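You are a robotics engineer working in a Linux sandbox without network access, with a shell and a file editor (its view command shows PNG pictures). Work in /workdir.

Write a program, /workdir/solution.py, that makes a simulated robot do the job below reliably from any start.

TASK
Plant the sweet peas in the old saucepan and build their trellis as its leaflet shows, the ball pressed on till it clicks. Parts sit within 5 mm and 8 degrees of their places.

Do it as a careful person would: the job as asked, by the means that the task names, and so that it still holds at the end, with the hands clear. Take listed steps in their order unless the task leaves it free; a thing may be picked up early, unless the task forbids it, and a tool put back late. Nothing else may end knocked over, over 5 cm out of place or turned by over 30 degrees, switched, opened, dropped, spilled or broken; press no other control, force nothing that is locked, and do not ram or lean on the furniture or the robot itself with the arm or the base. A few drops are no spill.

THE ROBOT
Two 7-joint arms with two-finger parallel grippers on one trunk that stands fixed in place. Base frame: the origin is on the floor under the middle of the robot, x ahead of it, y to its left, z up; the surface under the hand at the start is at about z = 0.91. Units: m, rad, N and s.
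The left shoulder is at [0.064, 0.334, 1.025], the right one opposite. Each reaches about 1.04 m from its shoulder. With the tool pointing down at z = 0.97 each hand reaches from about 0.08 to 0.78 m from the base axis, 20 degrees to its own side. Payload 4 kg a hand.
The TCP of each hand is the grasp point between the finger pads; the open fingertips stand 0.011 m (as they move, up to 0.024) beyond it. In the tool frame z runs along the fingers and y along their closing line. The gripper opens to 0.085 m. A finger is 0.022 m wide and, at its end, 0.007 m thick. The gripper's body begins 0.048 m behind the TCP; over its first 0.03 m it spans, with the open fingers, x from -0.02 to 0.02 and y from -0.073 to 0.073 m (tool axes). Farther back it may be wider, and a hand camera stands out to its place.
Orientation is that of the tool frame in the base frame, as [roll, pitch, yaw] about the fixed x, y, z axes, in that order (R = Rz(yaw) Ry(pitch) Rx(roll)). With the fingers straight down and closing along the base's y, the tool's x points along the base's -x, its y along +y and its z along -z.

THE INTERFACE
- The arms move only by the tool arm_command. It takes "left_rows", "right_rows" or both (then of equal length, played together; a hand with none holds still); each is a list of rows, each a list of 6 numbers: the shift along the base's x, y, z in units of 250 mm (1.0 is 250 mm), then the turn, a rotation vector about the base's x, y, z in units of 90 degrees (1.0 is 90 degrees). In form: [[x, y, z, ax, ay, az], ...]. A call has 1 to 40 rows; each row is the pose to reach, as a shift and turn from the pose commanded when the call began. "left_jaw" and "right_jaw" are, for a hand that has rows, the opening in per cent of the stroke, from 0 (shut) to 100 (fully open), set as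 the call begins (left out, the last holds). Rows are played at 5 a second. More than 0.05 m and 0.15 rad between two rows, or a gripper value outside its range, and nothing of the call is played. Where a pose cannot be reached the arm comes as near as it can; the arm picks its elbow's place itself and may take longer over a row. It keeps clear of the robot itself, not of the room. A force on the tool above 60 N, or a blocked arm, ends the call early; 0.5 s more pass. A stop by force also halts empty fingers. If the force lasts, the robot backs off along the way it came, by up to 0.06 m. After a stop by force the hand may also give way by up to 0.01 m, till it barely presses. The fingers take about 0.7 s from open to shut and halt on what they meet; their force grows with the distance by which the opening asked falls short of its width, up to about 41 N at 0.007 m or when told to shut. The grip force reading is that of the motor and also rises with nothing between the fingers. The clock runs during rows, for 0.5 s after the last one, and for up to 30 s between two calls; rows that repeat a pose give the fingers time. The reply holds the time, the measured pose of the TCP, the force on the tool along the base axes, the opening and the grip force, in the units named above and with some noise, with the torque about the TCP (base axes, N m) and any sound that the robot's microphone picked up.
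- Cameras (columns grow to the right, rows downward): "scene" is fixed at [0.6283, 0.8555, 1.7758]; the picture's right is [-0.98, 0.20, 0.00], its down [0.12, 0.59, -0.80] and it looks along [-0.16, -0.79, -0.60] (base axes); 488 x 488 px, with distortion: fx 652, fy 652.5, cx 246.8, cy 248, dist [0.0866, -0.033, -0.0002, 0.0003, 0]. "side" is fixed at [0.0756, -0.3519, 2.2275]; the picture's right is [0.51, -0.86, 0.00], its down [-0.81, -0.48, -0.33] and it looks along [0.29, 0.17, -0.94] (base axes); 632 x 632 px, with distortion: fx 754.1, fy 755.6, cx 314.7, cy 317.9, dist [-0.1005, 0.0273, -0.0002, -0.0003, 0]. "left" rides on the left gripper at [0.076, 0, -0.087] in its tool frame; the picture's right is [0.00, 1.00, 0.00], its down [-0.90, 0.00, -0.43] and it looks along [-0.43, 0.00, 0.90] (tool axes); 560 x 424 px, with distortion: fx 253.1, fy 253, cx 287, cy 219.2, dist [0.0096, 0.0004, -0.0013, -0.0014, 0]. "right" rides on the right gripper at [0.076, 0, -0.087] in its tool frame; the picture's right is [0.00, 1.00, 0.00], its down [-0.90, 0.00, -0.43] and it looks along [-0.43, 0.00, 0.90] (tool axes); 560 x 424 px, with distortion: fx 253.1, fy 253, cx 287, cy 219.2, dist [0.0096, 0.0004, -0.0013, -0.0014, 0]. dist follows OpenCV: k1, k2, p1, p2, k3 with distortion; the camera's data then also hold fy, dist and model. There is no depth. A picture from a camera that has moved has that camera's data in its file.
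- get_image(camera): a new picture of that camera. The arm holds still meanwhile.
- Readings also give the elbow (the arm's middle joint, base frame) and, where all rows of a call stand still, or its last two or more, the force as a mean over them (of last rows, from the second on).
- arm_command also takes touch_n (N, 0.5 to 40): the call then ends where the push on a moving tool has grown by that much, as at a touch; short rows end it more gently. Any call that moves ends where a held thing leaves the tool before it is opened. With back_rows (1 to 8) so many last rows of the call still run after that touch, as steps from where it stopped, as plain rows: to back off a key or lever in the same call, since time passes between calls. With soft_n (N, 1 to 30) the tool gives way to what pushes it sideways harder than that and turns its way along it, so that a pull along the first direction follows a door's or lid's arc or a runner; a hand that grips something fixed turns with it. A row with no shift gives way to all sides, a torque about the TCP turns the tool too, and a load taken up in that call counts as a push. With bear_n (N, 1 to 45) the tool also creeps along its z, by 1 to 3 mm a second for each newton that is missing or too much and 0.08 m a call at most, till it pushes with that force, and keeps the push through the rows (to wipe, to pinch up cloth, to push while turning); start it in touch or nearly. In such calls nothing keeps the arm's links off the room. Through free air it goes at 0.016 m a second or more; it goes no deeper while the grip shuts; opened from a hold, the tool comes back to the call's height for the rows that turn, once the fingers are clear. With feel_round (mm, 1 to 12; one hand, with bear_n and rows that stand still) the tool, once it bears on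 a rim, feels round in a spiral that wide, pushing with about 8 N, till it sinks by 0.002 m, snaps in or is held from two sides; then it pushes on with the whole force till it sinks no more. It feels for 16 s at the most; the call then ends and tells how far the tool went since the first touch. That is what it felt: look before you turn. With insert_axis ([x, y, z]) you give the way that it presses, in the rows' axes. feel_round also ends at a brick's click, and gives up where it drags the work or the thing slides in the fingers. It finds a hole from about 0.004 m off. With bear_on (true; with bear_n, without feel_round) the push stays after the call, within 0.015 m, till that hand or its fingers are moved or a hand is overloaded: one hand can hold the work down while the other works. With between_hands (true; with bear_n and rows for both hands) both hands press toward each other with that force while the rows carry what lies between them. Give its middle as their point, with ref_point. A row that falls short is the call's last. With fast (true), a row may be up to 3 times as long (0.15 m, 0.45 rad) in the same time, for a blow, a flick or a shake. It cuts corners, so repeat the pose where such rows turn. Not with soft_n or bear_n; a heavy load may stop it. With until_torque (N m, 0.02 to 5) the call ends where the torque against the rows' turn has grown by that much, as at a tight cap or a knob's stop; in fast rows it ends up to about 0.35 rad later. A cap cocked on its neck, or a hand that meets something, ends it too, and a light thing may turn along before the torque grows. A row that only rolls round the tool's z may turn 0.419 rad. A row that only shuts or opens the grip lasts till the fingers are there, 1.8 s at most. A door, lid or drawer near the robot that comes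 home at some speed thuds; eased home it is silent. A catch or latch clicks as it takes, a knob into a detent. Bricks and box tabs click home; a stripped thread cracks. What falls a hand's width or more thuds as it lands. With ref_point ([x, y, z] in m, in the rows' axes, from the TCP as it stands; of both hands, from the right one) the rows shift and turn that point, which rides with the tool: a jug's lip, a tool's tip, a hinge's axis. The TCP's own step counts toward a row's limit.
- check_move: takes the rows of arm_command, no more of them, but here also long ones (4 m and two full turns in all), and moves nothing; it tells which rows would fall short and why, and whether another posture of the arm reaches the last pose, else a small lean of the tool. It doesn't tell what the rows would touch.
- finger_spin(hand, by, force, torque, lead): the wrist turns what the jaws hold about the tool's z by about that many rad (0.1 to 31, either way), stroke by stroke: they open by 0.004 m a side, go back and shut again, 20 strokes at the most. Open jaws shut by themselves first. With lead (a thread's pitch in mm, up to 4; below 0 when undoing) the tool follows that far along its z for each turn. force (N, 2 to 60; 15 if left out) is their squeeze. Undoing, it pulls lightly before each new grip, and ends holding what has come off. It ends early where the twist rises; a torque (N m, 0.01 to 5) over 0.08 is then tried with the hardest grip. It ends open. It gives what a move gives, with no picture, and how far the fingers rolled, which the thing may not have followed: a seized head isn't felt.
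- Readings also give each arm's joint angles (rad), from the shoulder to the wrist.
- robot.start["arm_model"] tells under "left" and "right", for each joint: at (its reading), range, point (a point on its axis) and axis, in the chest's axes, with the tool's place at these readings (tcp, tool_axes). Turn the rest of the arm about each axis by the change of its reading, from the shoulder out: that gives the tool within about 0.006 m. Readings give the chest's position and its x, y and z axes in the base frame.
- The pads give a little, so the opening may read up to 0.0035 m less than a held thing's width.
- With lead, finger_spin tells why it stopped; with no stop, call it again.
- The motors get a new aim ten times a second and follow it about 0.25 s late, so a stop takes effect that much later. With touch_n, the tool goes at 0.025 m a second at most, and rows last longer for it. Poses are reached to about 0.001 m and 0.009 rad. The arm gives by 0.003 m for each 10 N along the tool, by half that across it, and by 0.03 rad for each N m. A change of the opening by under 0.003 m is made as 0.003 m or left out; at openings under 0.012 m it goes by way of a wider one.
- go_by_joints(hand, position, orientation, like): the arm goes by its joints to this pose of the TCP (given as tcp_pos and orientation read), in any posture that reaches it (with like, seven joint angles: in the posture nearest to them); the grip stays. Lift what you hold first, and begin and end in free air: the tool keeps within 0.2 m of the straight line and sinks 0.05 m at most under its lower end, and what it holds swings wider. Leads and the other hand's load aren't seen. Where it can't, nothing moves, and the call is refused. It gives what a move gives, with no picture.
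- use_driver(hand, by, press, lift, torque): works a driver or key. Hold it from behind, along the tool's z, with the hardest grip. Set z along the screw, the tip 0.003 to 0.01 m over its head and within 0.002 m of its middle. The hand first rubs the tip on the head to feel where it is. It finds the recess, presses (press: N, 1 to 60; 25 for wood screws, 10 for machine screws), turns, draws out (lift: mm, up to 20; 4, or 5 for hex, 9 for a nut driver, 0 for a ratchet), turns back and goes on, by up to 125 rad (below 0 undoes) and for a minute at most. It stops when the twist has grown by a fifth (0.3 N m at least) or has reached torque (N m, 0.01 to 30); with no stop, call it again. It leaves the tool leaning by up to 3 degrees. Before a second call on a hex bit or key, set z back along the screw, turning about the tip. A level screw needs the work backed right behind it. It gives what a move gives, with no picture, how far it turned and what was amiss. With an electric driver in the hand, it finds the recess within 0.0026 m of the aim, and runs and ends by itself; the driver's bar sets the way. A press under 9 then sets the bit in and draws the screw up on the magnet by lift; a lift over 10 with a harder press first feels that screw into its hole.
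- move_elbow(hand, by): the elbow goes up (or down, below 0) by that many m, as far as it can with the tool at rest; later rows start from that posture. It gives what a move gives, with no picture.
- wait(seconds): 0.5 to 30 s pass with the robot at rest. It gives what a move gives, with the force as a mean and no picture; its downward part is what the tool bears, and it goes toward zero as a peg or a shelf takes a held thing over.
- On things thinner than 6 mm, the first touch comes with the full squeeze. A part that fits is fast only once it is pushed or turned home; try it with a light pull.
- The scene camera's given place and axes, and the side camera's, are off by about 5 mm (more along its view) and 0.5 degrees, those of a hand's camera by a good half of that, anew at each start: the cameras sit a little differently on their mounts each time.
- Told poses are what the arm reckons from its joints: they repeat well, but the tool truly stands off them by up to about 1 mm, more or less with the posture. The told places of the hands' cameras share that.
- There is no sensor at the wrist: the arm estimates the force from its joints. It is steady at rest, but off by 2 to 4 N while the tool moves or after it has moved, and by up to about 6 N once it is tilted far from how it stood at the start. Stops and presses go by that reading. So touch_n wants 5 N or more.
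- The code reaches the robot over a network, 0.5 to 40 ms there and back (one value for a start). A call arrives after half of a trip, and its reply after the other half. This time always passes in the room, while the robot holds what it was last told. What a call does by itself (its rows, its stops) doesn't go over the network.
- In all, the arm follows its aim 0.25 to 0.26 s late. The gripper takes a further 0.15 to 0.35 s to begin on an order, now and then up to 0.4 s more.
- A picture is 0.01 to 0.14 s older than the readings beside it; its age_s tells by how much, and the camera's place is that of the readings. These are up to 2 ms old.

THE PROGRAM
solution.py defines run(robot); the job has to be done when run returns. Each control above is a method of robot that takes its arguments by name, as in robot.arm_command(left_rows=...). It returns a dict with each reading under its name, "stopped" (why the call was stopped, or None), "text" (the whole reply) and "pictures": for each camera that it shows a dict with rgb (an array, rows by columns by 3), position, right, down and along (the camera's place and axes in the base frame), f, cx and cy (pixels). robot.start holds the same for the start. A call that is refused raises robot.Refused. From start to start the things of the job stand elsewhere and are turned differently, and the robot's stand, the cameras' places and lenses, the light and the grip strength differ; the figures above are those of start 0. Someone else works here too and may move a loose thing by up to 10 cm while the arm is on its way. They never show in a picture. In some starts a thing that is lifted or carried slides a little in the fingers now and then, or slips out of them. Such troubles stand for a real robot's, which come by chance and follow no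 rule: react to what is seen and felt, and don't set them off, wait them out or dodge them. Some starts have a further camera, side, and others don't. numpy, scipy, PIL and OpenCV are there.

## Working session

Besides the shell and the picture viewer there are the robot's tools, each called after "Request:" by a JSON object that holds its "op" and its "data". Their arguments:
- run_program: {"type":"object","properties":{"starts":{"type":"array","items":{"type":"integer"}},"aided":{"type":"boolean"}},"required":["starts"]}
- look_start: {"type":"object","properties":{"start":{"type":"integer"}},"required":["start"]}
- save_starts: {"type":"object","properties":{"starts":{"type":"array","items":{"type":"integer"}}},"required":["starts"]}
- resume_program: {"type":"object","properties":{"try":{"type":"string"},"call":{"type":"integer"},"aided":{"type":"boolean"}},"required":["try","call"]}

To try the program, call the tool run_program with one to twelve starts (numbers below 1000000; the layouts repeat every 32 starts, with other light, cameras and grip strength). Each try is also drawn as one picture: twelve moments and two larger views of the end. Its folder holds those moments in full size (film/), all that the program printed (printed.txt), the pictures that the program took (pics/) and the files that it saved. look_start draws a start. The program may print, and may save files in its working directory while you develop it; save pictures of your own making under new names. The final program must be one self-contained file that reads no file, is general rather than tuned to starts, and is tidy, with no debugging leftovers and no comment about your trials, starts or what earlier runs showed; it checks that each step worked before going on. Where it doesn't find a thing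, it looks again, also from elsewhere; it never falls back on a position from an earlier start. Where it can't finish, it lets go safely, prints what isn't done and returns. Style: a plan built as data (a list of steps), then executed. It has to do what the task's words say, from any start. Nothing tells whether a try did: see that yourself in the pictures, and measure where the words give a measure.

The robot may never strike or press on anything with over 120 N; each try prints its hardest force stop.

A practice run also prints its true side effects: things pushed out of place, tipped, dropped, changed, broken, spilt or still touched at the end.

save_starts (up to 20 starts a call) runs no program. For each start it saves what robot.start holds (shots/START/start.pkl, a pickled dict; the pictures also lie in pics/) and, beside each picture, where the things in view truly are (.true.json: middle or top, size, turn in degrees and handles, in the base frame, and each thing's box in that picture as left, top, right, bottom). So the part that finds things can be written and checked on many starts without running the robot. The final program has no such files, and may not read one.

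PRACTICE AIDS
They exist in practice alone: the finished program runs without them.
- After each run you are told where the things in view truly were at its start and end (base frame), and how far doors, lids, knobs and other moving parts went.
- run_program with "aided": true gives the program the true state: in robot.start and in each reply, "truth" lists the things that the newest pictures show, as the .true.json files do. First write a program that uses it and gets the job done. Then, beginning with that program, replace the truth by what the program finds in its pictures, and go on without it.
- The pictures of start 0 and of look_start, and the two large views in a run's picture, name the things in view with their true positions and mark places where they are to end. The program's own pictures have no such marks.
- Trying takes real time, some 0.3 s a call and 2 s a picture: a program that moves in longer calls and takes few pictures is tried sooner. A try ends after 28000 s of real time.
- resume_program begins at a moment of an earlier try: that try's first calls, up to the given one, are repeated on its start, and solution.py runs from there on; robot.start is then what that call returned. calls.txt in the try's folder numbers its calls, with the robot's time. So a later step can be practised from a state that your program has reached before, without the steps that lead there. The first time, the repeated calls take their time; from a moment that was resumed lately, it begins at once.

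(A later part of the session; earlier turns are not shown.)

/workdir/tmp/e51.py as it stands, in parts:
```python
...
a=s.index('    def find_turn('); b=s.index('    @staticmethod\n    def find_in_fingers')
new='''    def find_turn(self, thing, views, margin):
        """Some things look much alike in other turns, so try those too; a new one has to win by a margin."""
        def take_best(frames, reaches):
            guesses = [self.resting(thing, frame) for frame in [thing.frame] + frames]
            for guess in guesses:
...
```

Request:
{"op": "run_program", "data": {"starts": [3009,3010,3015,3017,3020,3022,3025,3027,3030,3033,3037,3038]}}

```text
start 3009: the program ran to its end; ended at 634 s after 467 calls; force stops 0; side effects: none; picture: runs/068_start3009/film.png
truly, at the start (base frame, m): old red saucepan middle [0.509, -0.08, 0.962], turned -91.0 degrees; white trellis hoop middle [0.411, -0.407, 0.918], turned 79.0 degrees; sweet pea seedling middle [0.357, -0.07, 0.951], turned -90.0 degrees; blue trellis hoop middle [0.629, 0.061, 0.918], turned -92.0 degrees; sweet pea seedling middle [0.338, -0.134, 0.951], turned -82.0 degrees; beaded cane middle [0.569, -0.445, 1.06], turned -87.0 degrees; sweet pea label middle [0.572, -0.494, 0.962], turned -87.0 degrees; sweet pea seedling middle [0.362, -0.271, 0.951], turned -3.0 degrees; beaded cane middle [0.566, -0.395, 1.06], turned -87.0 degrees; beaded cane middle [0.564, -0.345, 1.06], turned -87.0 degrees; green trellis dome middle [0.472, 0.115, 0.948], turned -86.0 degrees; yellow ball finial middle [0.455, -0.285, 0.925], turned 39.0 degrees; cane rack middle [0.567, -0.42, 0.93], turned -87.0 degrees
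truly, at the end (base frame, m): old red saucepan middle [0.509, -0.08, 0.962], turned -91.0 degrees; white trellis hoop middle [0.508, -0.147, 1.156], turned 149.0 degrees; sweet pea seedling middle [0.528, -0.109, 0.991], turned -107.0 degrees; blue trellis hoop middle [0.513, -0.147, 1.083], turned -91.0 degrees; sweet pea seedling middle [0.527, -0.179, 0.991], turned -106.0 degrees; beaded cane middle [0.476, -0.2, 1.07], turned -61.0 degrees; sweet pea label middle [0.444, -0.181, 0.997], turned -90.0 degrees; sweet pea seedling middle [0.467, -0.144, 0.991], turned 30.0 degrees; beaded cane middle [0.478, -0.09, 1.07], turned -46.0 degrees; beaded cane middle [0.573, -0.146, 1.07], turned -61.0 degrees; green trellis dome middle [0.525, -0.146, 1.237], turned -91.0 degrees; yellow ball finial middle [0.509, -0.146, 1.283], turned -173.0 degrees; trellis leaflet middle [0.816, -0.11, 1.043], turned -90.0 degrees; small pink saucer middle [0.652, 0.28, 0.919], turned -90.0 degrees
Step 'stand the label in its slot': the label has turned in the fingers.
All steps are done.

start 3010: the program ran to its end; ended at 644 s after 443 calls; force stops 0; side effects: none; picture: runs/068_start3010/film.png
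truly, at the start (base frame, m): old red saucepan middle [0.468, -0.031, 0.962], turned -92.0 degrees; white trellis hoop middle [0.357, -0.374, 0.918], turned -70.0 degrees; sweet pea seedling middle [0.618, -0.161, 0.951], turned -65.0 degrees; blue trellis hoop middle [0.564, 0.101, 0.918], turned -106.0 degrees; sweet pea seedling middle [0.297, -0.08, 0.951], turned -115.0 degrees; beaded cane middle [0.537, -0.377, 1.06], turned -90.0 degrees; sweet pea label middle [0.537, -0.427, 0.962], turned -90.0 degrees; sweet pea seedling middle [0.3, -0.202, 0.951], turned -102.0 degrees; beaded cane middle [0.538, -0.327, 1.06], turned -90.0 degrees; beaded cane middle [0.538, -0.277, 1.06], turned -90.0 degrees; green trellis dome middle [0.356, 0.114, 0.948], turned -91.0 degrees; yellow ball finial middle [0.409, -0.24, 0.925], turned 96.0 degrees; cane rack middle [0.537, -0.352, 0.93], turned -90.0 degrees; trellis leaflet middle [0.766, -0.06, 1.043], turned -90.0 degrees
truly, at the end (base frame, m): old red saucepan middle [0.468, -0.031, 0.962], turned -92.0 degrees; white trellis hoop middle [0.465, -0.094, 1.156], turned 28.0 degrees; sweet pea seedling middle [0.487, -0.06, 0.991], turned -53.0 degrees; blue trellis hoop middle [0.468, -0.097, 1.083], turned -92.0 degrees; sweet pea seedling middle [0.486, -0.132, 0.991], turned -136.0 degrees; beaded cane middle [0.432, -0.15, 1.07], turned -77.0 degrees; sweet pea label middle [0.401, -0.13, 0.997], turned -93.0 degrees; sweet pea seedling middle [0.426, -0.093, 0.991], turned -91.0 degrees; beaded cane middle [0.436, -0.039, 1.07], turned -32.0 degrees; beaded cane middle [0.53, -0.098, 1.07], turned -61.0 degrees; green trellis dome middle [0.457, -0.109, 1.237], turned 148.0 degrees; yellow ball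 finial middle [0.465, -0.095, 1.283], turned -141.0 degrees
All steps are done.

start 3015: the program ran to its end; ended at 757 s after 544 calls; force stops 0; side effects: none; picture: runs/068_start3015/film.png
truly, at the start (base frame, m): old red saucepan middle [0.452, -0.075, 0.962], turned -90.0 degrees; white trellis hoop middle [0.37, -0.473, 0.918], turned -152.0 degrees; sweet pea seedling middle [0.262, -0.102, 0.951], turned 3.0 degrees; blue trellis hoop middle [0.533, 0.095, 0.918], turned -93.0 degrees; sweet pea seedling middle [0.318, -0.198, 0.951], turned 66.0 degrees; beaded cane middle [0.543, -0.433, 1.06], turned -102.0 degrees; sweet pea label middle [0.532, -0.481, 0.962], turned -102.0 degrees; sweet pea seedling middle [0.445, -0.326, 0.951], turned -46.0 degrees; beaded cane middle [0.553, -0.384, 1.06], turned -102.0 degrees; beaded cane middle [0.564, -0.335, 1.06], turned -102.0 degrees; green trellis dome middle [0.365, 0.106, 0.948], turned -103.0 degrees; yellow ball finial middle [0.581, -0.119, 0.925], turned 66.0 degrees; cane rack middle [0.548, -0.408, 0.93], turned -102.0 degrees; trellis leaflet middle [0.766, -0.11, 1.043], turned -90.0 degrees; small pink saucer middle [0.602, 0.28, 0.919], turned -90.0 degrees; bare succulent middle [0.722, 0.22, 0.945], turned -90.0 degrees
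truly, at the end (base frame, m): old red saucepan middle [0.452, -0.075, 0.962], turned -90.0 degrees; white trellis hoop middle [0.451, -0.138, 1.156], turned 30.0 degrees; sweet pea seedling middle [0.413, -0.141, 0.991], turned -1.0 degrees; blue trellis hoop middle [0.455, -0.142, 1.083], turned -90.0 degrees; sweet pea seedling middle [0.47, -0.105, 0.991], turned 74.0 degrees; beaded cane middle [0.42, -0.195, 1.07], turned -71.0 degrees; sweet pea label middle [0.388, -0.176, 0.997], turned -91.0 degrees; sweet pea seedling middle [0.471, -0.175, 0.991], turned -14.0 degrees; beaded cane middle [0.42, -0.085, 1.07], turned -61.0 degrees; beaded cane middle [0.516, -0.14, 1.07], turned -83.0 degrees; green trellis dome middle [0.444, -0.154, 1.237], turned 150.0 degrees; yellow ball finial middle [0.452, -0.14, 1.283], turned -167.0 degrees; trellis leaflet middle [0.766, -0.11, 1.043], turned -90.0 degrees
Step 'slide on the white hoop': the white hoop does not go into its place.
Step 'slide on the white hoop': the white hoop has slid in the fingers.
All steps are done.

start 3017: the program ran to its end; ended at 592 s after 431 calls; force stops 0; side effects: none; picture: runs/068_start3017/film.png
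truly, at the start (base frame, m): old red saucepan middle [0.552, -0.028, 0.962], turned -93.0 degrees; white trellis hoop middle [0.4, -0.377, 0.918], turned 38.0 degrees; sweet pea seedling middle [0.342, -0.021, 0.951], turned -107.0 degrees; blue trellis hoop middle [0.603, 0.167, 0.918], turned -90.0 degrees; sweet pea seedling middle [0.373, -0.201, 0.951], turned 26.0 degrees; beaded cane middle [0.582, -0.371, 1.06], turned -82.0 degrees; sweet pea label middle [0.588, -0.42, 0.962], turned -82.0 degrees; sweet pea seedling middle [0.359, -0.115, 0.951], turned 103.0 degrees; beaded cane middle [0.575, -0.321, 1.06], turned -82.0 degrees; beaded cane middle [0.568, -0.272, 1.06], turned -82.0 degrees; green trellis dome middle [0.401, 0.137, 0.948], turned -86.0 degrees; yellow ball finial middle [0.441, -0.236, 0.925], turned 34.0 degrees; cane rack middle [0.578, -0.346, 0.93], turned -82.0 degrees
truly, at the end (base frame, m): old red saucepan middle [0.552, -0.028, 0.962], turned -93.0 degrees; white trellis hoop middle [0.547, -0.095, 1.156], turned 147.0 degrees; sweet pea seedling middle [0.508, -0.09, 0.991], turned -137.0 degrees; blue trellis hoop middle [0.551, -0.093, 1.083], turned -93.0 degrees; sweet pea seedling middle [0.566, -0.128, 0.991], turned 26.0 degrees; beaded cane middle [0.514, -0.147, 1.07], turned -48.0 degrees; sweet pea label middle [0.484, -0.127, 0.998], turned -93.0 degrees; sweet pea seedling middle [0.571, -0.059, 0.991], turned 102.0 degrees; beaded cane middle [0.519, -0.037, 1.07], turned -33.0 degrees; beaded cane middle [0.612, -0.097, 1.07], turned -48.0 degrees; green trellis dome middle [0.565, -0.094, 1.237], turned -93.0 degrees; yellow ball finial middle [0.549, -0.094, 1.283], turned -178.0 degrees; trellis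 leaflet middle [0.816, -0.06, 1.043], turned -90.0 degrees; small pink saucer middle [0.652, 0.33, 0.919], turned -90.0 degrees; bare succulent middle [0.772, 0.27, 0.945], turned -90.0 degrees
All steps are done.

start 3020: the program ran to its end; ended at 603 s after 439 calls; force stops 0; side effects: none; picture: runs/068_start3020/film.png
truly, at the start (base frame, m): old red saucepan middle [0.452, -0.025, 0.962], turned -90.0 degrees; white trellis hoop middle [0.367, -0.377, 0.918], turned -83.0 degrees; sweet pea seedling middle [0.312, -0.04, 0.951], turned -112.0 degrees; blue trellis hoop middle [0.521, 0.14, 0.918], turned -69.0 degrees; sweet pea seedling middle [0.419, -0.221, 0.951], turned -100.0 degrees; beaded cane middle [0.536, -0.337, 1.06], turned -110.0 degrees; sweet pea label middle [0.519, -0.384, 0.962], turned -110.0 degrees; sweet pea seedling middle [0.283, -0.134, 0.951], turned 1.0 degrees; beaded cane middle [0.553, -0.291, 1.06], turned -110.0 degrees; beaded cane middle [0.57, -0.244, 1.06], turned -110.0 degrees; green trellis dome middle [0.34, 0.129, 0.948], turned -84.0 degrees; yellow ball finial middle [0.273, -0.224, 0.925], turned -155.0 degrees; cane rack middle [0.545, -0.314, 0.93], turned -110.0 degrees
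truly, at the end (base frame, m): old red saucepan middle [0.452, -0.025, 0.962], turned -90.0 degrees; white trellis hoop middle [0.451, -0.092, 1.156], turned 150.0 degrees; sweet pea seedling middle [0.471, -0.125, 0.991], turned -135.0 degrees; blue trellis hoop middle [0.455, -0.09, 1.083], turned -90.0 degrees; sweet pea seedling middle [0.47, -0.055, 0.991], turned -72.0 degrees; beaded cane middle [0.42, -0.145, 1.07], turned -90.0 degrees; sweet pea label middle [0.388, -0.126, 0.998], turned -91.0 degrees; sweet pea seedling middle [0.41, -0.09, 0.991], turned -1.0 degrees; beaded cane middle [0.42, -0.035, 1.07], turned -45.0 degrees; beaded cane middle [0.516, -0.09, 1.07], turned -90.0 degrees; green trellis dome middle [0.444, -0.103, 1.237], turned 151.0 degrees; yellow ball finial middle [0.452, -0.089, 1.283], turned -137.0 degrees
Step 'slide on the white hoop': the white hoop has slid in the fingers.
All steps are done.

start 3022: the program ran to its end; ended at 672 s after 457 calls; force stops 0; side effects: none; picture: runs/068_start3022/film.png
truly, at the start (base frame, m): old red saucepan middle [0.452, -0.025, 0.962], turned -90.0 degrees; white trellis hoop middle [0.312, -0.383, 0.918], turned 114.0 degrees; sweet pea seedling middle [0.629, -0.165, 0.951], turned 164.0 degrees; blue trellis hoop middle [0.557, 0.108, 0.918], turned -106.0 degrees; sweet pea seedling middle [0.322, -0.08, 0.951], turned 98.0 degrees; beaded cane middle [0.477, -0.383, 1.06], turned -93.0 degrees; sweet pea label middle [0.474, -0.433, 0.962], turned -93.0 degrees; sweet pea seedling middle [0.296, -0.222, 0.951], turned 111.0 degrees; beaded cane middle [0.479, -0.333, 1.06], turned -93.0 degrees; beaded cane middle [0.481, -0.283, 1.06],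 turned -93.0 degrees; green trellis dome middle [0.386, 0.154, 0.948], turned -90.0 degrees; yellow ball finial middle [0.363, -0.245, 0.925], turned 38.0 degrees; cane rack middle [0.478, -0.358, 0.93], turned -93.0 degrees; trellis leaflet middle [0.766, -0.06, 1.043], turned -90.0 degrees; small pink saucer middle [0.602, 0.33, 0.919], turned -90.0 degrees
truly, at the end (base frame, m): old red saucepan middle [0.452, -0.025, 0.962], turned -90.0 degrees; white trellis hoop middle [0.451, -0.092, 1.156], turned 150.0 degrees; sweet pea seedling middle [0.471, -0.124, 0.991], turned 178.0 degrees; blue trellis hoop middle [0.456, -0.089, 1.083], turned -90.0 degrees; sweet pea seedling middle [0.473, -0.056, 0.991], turned 93.0 degrees; beaded cane middle [0.42, -0.145, 1.07], turned -59.0 degrees; sweet pea label middle [0.388, -0.126, 0.997], turned -91.0 degrees; sweet pea seedling middle [0.412, -0.089, 0.991], turned 127.0 degrees; beaded cane middle [0.42, -0.034, 1.07], turned -45.0 degrees; beaded cane middle [0.516, -0.09, 1.07], turned -61.0 degrees; green trellis dome middle [0.444, -0.104, 1.237], turned 150.0 degrees; yellow ball finial middle [0.452, -0.09, 1.283], turned -134.0 degrees
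The white hoop is not where it was; looking for it.
All steps are done.

start 3025: the program ran to its end; ended at 605 s after 434 calls; force stops 0; side effects: none; picture: runs/068_start3025/film.png
truly, at the start (base frame, m): old red saucepan middle [0.457, -0.027, 0.962], turned -88.0 degrees; white trellis hoop middle [0.399, -0.393, 0.918], turned 158.0 degrees; sweet pea seedling middle [0.295, -0.079, 0.951], turned 13.0 degrees; blue trellis hoop middle [0.512, 0.139, 0.918], turned -103.0 degrees; sweet pea seedling middle [0.609, -0.144, 0.951], turned 97.0 degrees; beaded cane middle [0.582, -0.361, 1.06], turned -95.0 degrees; sweet pea label middle [0.577, -0.411, 0.962], turned -95.0 degrees; sweet pea seedling middle [0.308, -0.203, 0.951], turned -12.0 degrees; beaded cane middle [0.586, -0.312, 1.06], turned -95.0 degrees; beaded cane middle [0.591, -0.262, 1.06], turned -95.0 degrees; green trellis dome middle [0.34, 0.143, 0.948], turned -90.0 degrees; yellow ball finial middle [0.45, -0.24, 0.925], turned 108.0 degrees; cane rack middle [0.584, -0.337, 0.93], turned -95.0 degrees; trellis leaflet middle [0.766, -0.06, 1.043], turned -90.0 degrees; small pink saucer middle [0.602, 0.33, 0.919], turned -90.0 degrees
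truly, at the end (base frame, m): old red saucepan middle [0.457, -0.027, 0.962], turned -88.0 degrees; white trellis hoop middle [0.462, -0.093, 1.156], turned -88.0 degrees; sweet pea seedling middle [0.479, -0.128, 0.991], turned -1.0 degrees; blue trellis hoop middle [0.463, -0.093, 1.083], turned -87.0 degrees; sweet pea seedling middle [0.478, -0.057, 0.991], turned 111.0 degrees; beaded cane middle [0.429, -0.149, 1.07], turned -87.0 degrees; sweet pea label middle [0.397, -0.131, 0.998], turned -88.0 degrees; sweet pea seedling middle [0.418, -0.094, 0.991], turned 5.0 degrees; beaded cane middle [0.426, -0.038, 1.07], turned -42.0 degrees; beaded cane middle [0.523, -0.091, 1.07], turned -73.0 degrees; green trellis dome middle [0.475, -0.092, 1.237], turned -89.0 degrees; yellow ball finial middle [0.459, -0.093, 1.283], turned -165.0 degrees; small pink saucer middle [0.602, 0.33, 0.919], turned -90.0 degrees; bare succulent middle [0.722, 0.27, 0.945], turned -90.0 degrees
All steps are done.

start 3027: the program ran to its end; ended at 640 s after 453 calls; force stops 0; side effects: none; picture: runs/068_start3027/film.png
truly, at the start (base frame, m): old red saucepan middle [0.407, -0.125, 0.962], turned -88.0 degrees; white trellis hoop middle [0.308, -0.521, 0.918], turned -53.0 degrees; sweet pea seedling middle [0.25, -0.295, 0.951], turned 110.0 degrees; blue trellis hoop middle [0.498, 0.023, 0.918], turned -53.0 degrees; sweet pea seedling middle [0.569, -0.161, 0.951], turned -11.0 degrees; beaded cane middle [0.493, -0.459, 1.06], turned -108.0 degrees; sweet pea label middle [0.478, -0.506, 0.962], turned -108.0 degrees; sweet pea seedling middle [0.559, -0.259, 0.951], turned -133.0 degrees; beaded cane middle [0.509, -0.411,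 1.06], turned -108.0 degrees; beaded cane middle [0.524, -0.363, 1.06], turned -108.0 degrees; green trellis dome middle [0.285, 0.007, 0.948], turned -88.0 degrees; yellow ball finial middle [0.218, -0.36, 0.925], turned -67.0 degrees; cane rack middle [0.501, -0.435, 0.93], turned -108.0 degrees; trellis leaflet middle [0.715, -0.178, 1.043], turned -90.0 degrees; small pink saucer middle [0.552, 0.23, 0.919], turned -90.0 degrees; bare succulent middle [0.672, 0.17, 0.945], turned -90.0 degrees
truly, at the end (base frame, m): old red saucepan middle [0.407, -0.125, 0.962], turned -88.0 degrees; white trellis hoop middle [0.408, -0.192, 1.156], turned 152.0 degrees; sweet pea seedling middle [0.368, -0.192, 0.991], turned 131.0 degrees; blue trellis hoop middle [0.413, -0.19, 1.083], turned -87.0 degrees; sweet pea seedling middle [0.428, -0.155, 0.991], turned -10.0 degrees; beaded cane middle [0.379, -0.247, 1.07], turned -58.0 degrees; sweet pea label middle [0.347, -0.229, 0.998], turned -88.0 degrees; sweet pea seedling middle [0.429, -0.224, 0.991], turned -132.0 degrees; beaded cane middle [0.376, -0.136, 1.07], turned -13.0 degrees; beaded cane middle [0.473, -0.188, 1.07], turned -72.0 degrees; green trellis dome middle [0.425, -0.191, 1.237], turned -88.0 degrees; yellow ball finial middle [0.409, -0.191, 1.283], turned 74.0 degrees; cane rack middle [0.5, -0.436, 0.93], turned -107.0 degrees
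The white hoop is not where it was; looking for it.
All steps are done.

start 3030: the program ran to its end; ended at 699 s after 489 calls; force stops 0; side effects: none; picture: runs/068_start3030/film.png
truly, at the start (base frame, m): old red saucepan middle [0.452, -0.025, 0.962], turned -90.0 degrees; white trellis hoop middle [0.329, -0.389, 0.918], turned 78.0 degrees; sweet pea seedling middle [0.291, -0.192, 0.951], turned 169.0 degrees; blue trellis hoop middle [0.511, 0.092, 0.918], turned -83.0 degrees; sweet pea seedling middle [0.369, -0.245, 0.951], turned 92.0 degrees; beaded cane middle [0.494, -0.384, 1.06], turned -101.0 degrees; sweet pea label middle [0.484, -0.433, 0.962], turned -102.0 degrees; sweet pea seedling middle [0.626, -0.24, 0.951], turned -31.0 degrees; beaded cane middle [0.504, -0.335, 1.06], turned -101.0 degrees; beaded cane middle [0.514, -0.286, 1.06], turned -101.0 degrees; green trellis dome middle [0.345, 0.145, 0.948], turned -92.0 degrees; yellow ball finial middle [0.296, -0.078, 0.925], turned -13.0 degrees; cane rack middle [0.499, -0.36, 0.93], turned -102.0 degrees; trellis leaflet middle [0.766, -0.06, 1.043], turned -90.0 degrees; small pink saucer middle [0.602, 0.33, 0.919], turned -90.0 degrees; bare succulent middle [0.722, 0.27, 0.945], turned -90.0 degrees
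truly, at the end (base frame, m): old red saucepan middle [0.452, -0.025, 0.962], turned -90.0 degrees; white trellis hoop middle [0.451, -0.092, 1.156], turned 150.0 degrees; sweet pea seedling middle [0.472, -0.124, 0.991], turned 164.0 degrees; blue trellis hoop middle [0.455, -0.091, 1.083], turned -90.0 degrees; sweet pea seedling middle [0.471, -0.054, 0.991], turned 108.0 degrees; beaded cane middle [0.42, -0.146, 1.07], turned -75.0 degrees; sweet pea label middle [0.388, -0.126, 0.997], turned -94.0 degrees; sweet pea seedling middle [0.412, -0.089, 0.991], turned -1.0 degrees; beaded cane middle [0.42, -0.035, 1.07], turned -60.0 degrees; beaded cane middle [0.516, -0.09, 1.07], turned -75.0 degrees; green trellis dome middle [0.444, -0.104, 1.237], turned 150.0 degrees; yellow ball finial middle [0.452, -0.09, 1.283], turned -131.0 degrees
The white hoop has slipped out of the fingers.
The ball is not where it was; looking for it.
All steps are done.

start 3033: the program ran to its end; ended at 624 s after 440 calls; force stops 0; side effects: none; picture: runs/068_start3033/film.png
truly, at the start (base frame, m): old red saucepan middle [0.469, -0.033, 0.962], turned -96.0 degrees; white trellis hoop middle [0.365, -0.37, 0.918], turned 53.0 degrees; sweet pea seedling middle [0.31, -0.019, 0.951], turned -96.0 degrees; blue trellis hoop middle [0.566, 0.081, 0.918], turned -85.0 degrees; sweet pea seedling middle [0.319, -0.087, 0.951], turned -87.0 degrees; beaded cane middle [0.538, -0.366, 1.06], turned -82.0 degrees; sweet pea label middle [0.545, -0.415, 0.962], turned -82.0 degrees; sweet pea seedling middle [0.338, -0.236, 0.951], turned 90.0 degrees; beaded cane middle [0.532, -0.316, 1.06], turned -82.0 degrees; beaded cane middle [0.525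, -0.267, 1.06], turned -82.0 degrees; green trellis dome middle [0.4, 0.163, 0.948], turned -104.0 degrees; yellow ball finial middle [0.323, -0.175, 0.925], turned -13.0 degrees; cane rack middle [0.535, -0.341, 0.93], turned -82.0 degrees; trellis leaflet middle [0.76, -0.045, 1.043], turned -90.0 degrees; small pink saucer middle [0.602, 0.33, 0.919], turned -90.0 degrees
truly, at the end (base frame, m): old red saucepan middle [0.469, -0.033, 0.962], turned -96.0 degrees; white trellis hoop middle [0.461, -0.1, 1.156], turned 143.0 degrees; sweet pea seedling middle [0.478, -0.133, 0.991], turned -127.0 degrees; blue trellis hoop middle [0.466, -0.099, 1.083], turned -96.0 degrees; sweet pea seedling middle [0.485, -0.065, 0.991], turned -97.0 degrees; beaded cane middle [0.424, -0.149, 1.07], turned -50.0 degrees; sweet pea label middle [0.394, -0.126, 0.998], turned -101.0 degrees; sweet pea seedling middle [0.422, -0.094, 0.991], turned 114.0 degrees; beaded cane middle [0.437, -0.039, 1.07], turned -36.0 degrees; beaded cane middle [0.526, -0.105, 1.07], turned -52.0 degrees; green trellis dome middle [0.478, -0.1, 1.237], turned -97.0 degrees; yellow ball finial middle [0.462, -0.098, 1.283], turned -139.0 degrees; trellis leaflet middle [0.76, -0.045, 1.043], turned -90.0 degrees
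Step 'stand cane 1 in its ferrule': the cane 2 has slid in the fingers.
All steps are done.

start 3037: the program ran to its end; ended at 658 s after 458 calls; force stops 0; side effects: none; picture: runs/068_start3037/film.png
truly, at the start (base frame, m): old red saucepan middle [0.452, -0.025, 0.962], turned -90.0 degrees; white trellis hoop middle [0.332, -0.352, 0.918], turned -121.0 degrees; sweet pea seedling middle [0.465, -0.241, 0.951], turned -7.0 degrees; blue trellis hoop middle [0.554, 0.144, 0.918], turned -122.0 degrees; sweet pea seedling middle [0.31, -0.061, 0.951], turned -104.0 degrees; beaded cane middle [0.561, -0.349, 1.06], turned -89.0 degrees; sweet pea label middle [0.562, -0.399, 0.962], turned -89.0 degrees; sweet pea seedling middle [0.316, -0.212, 0.951], turned 135.0 degrees; beaded cane middle [0.56, -0.299, 1.06], turned -89.0 degrees; beaded cane middle [0.559, -0.249, 1.06], turned -89.0 degrees; green trellis dome middle [0.338, 0.123, 0.948], turned -86.0 degrees; yellow ball finial middle [0.586, -0.162, 0.925], turned -96.0 degrees; cane rack middle [0.561, -0.324, 0.93], turned -89.0 degrees; trellis leaflet middle [0.766, -0.06, 1.043], turned -90.0 degrees; small pink saucer middle [0.602, 0.33, 0.919], turned -90.0 degrees
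truly, at the end (base frame, m): old red saucepan middle [0.452, -0.025, 0.962], turned -90.0 degrees; white trellis hoop middle [0.451, -0.092, 1.156], turned 150.0 degrees; sweet pea seedling middle [0.473, -0.125, 0.991], turned 16.0 degrees; blue trellis hoop middle [0.45, -0.093, 1.083], turned 150.0 degrees; sweet pea seedling middle [0.473, -0.055, 0.991], turned -127.0 degrees; beaded cane middle [0.42, -0.145, 1.07], turned -75.0 degrees; sweet pea label middle [0.388, -0.126, 0.998], turned -90.0 degrees; sweet pea seedling middle [0.412, -0.09, 0.991], turned 150.0 degrees; beaded cane middle [0.42, -0.035, 1.07], turned -45.0 degrees; beaded cane middle [0.516, -0.09, 1.07], turned -76.0 degrees; green trellis dome middle [0.444, -0.104, 1.237], turned 150.0 degrees; yellow ball finial middle [0.452, -0.09, 1.283], turned -138.0 degrees
All steps are done.

start 3038: the program ran to its end; ended at 596 s after 426 calls; force stops 0; side effects: none; picture: runs/068_start3038/film.png
truly, at the start (base frame, m): old red saucepan middle [0.452, -0.025, 0.962], turned -90.0 degrees; white trellis hoop middle [0.362, -0.368, 0.918], turned -120.0 degrees; sweet pea seedling middle [0.322, -0.018, 0.951], turned -101.0 degrees; blue trellis hoop middle [0.565, 0.128, 0.918], turned -90.0 degrees; sweet pea seedling middle [0.306, -0.168, 0.951], turned 151.0 degrees; beaded cane middle [0.563, -0.343, 1.06], turned -95.0 degrees; sweet pea label middle [0.559, -0.392, 0.962], turned -95.0 degrees; sweet pea seedling middle [0.421, -0.227, 0.951], turned -132.0 degrees; beaded cane middle [0.567, -0.293, 1.06], turned -95.0 degrees; beaded cane middle [0.572, -0.243, 1.06], turned -95.0 degrees; green trellis dome middle [0.4, 0.166, 0.948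], turned -72.0 degrees; yellow ball finial middle [0.335, -0.236, 0.925], turned 145.0 degrees; cane rack middle [0.565, -0.318, 0.93], turned -95.0 degrees; small pink saucer middle [0.602, 0.33, 0.919], turned -90.0 degrees
truly, at the end (base frame, m): old red saucepan middle [0.452, -0.025, 0.962], turned -90.0 degrees; white trellis hoop middle [0.451, -0.092, 1.156], turned 150.0 degrees; sweet pea seedling middle [0.472, -0.126, 0.991], turned -121.0 degrees; blue trellis hoop middle [0.456, -0.091, 1.083], turned -91.0 degrees; sweet pea seedling middle [0.411, -0.09, 0.991], turned 150.0 degrees; beaded cane middle [0.42, -0.146, 1.07], turned -45.0 degrees; sweet pea label middle [0.387, -0.126, 0.998], turned -90.0 degrees; sweet pea seedling middle [0.47, -0.055, 0.991], turned -106.0 degrees; beaded cane middle [0.42, -0.035, 1.07], turned -46.0 degrees; beaded cane middle [0.516, -0.09, 1.07], turned -90.0 degrees; green trellis dome middle [0.444, -0.076, 1.237], turned 30.0 degrees; yellow ball finial middle [0.451, -0.09, 1.283], turned -132.0 degrees; trellis leaflet middle [0.766, -0.06, 1.043], turned -90.0 degrees
All steps are done.
```

```bash
cd /workdir; md5sum solution.py runs/068_start3030/solution.py; ls runs/068_start3030/film | paste -sd' '; python - <<'E'
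import glob,cv2,numpy as np
fs=sorted(glob.glob('/workdir/runs/068_start3030/pics/*.png'))
fs=[f for f in fs if 'scene' not in f and 'side' not in f]
sel=fs[-60:-20]
t=[]
for f in sel:
    im=cv2.resize(cv2.imread(f),(200,151),interpolation=cv2.INTER_AREA); cv2.putText(im,f.split('/')[-1][:-4],(3,13),0,0.45,(0,255,255),1); t.append(im)
cv2.imwrite('/workdir/tmp/a.png',np.vstack([np.hstack(t[i:i+8]) for i in range(0,40,8)]))
E
```

```text
3d97447630d258194e55278e6c5e7bd5  solution.py
3d97447630d258194e55278e6c5e7bd5  runs/068_start3030/solution.py
00_0s.png 01_28s.png 02_67s.png 03_92s.png 04_134s.png 05_168s.png 06_233s.png 07_290s.png 08_359s.png 09_446s.png 10_620s.png 11_699s.png
```

View /workdir/tmp/a.png

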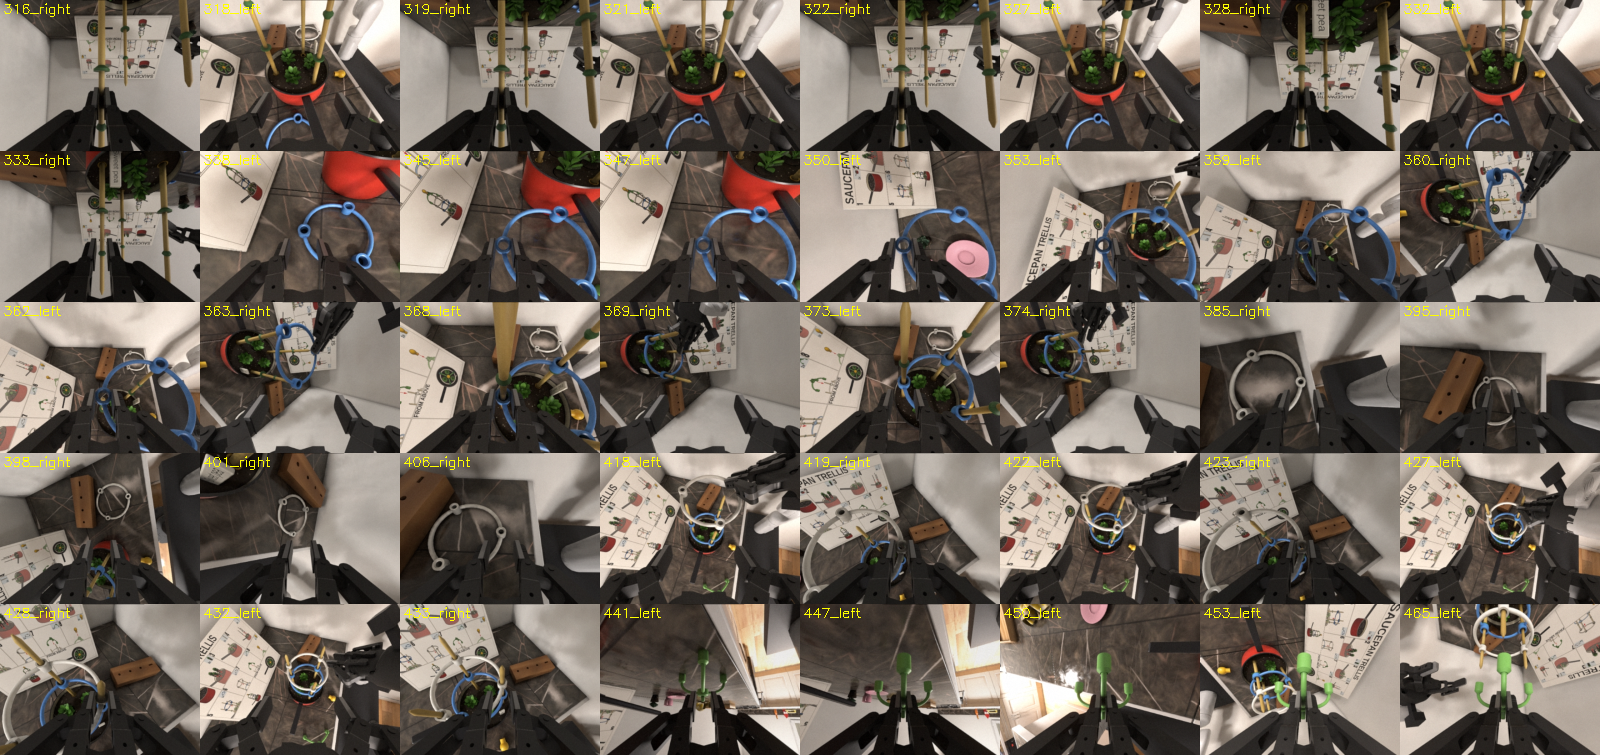

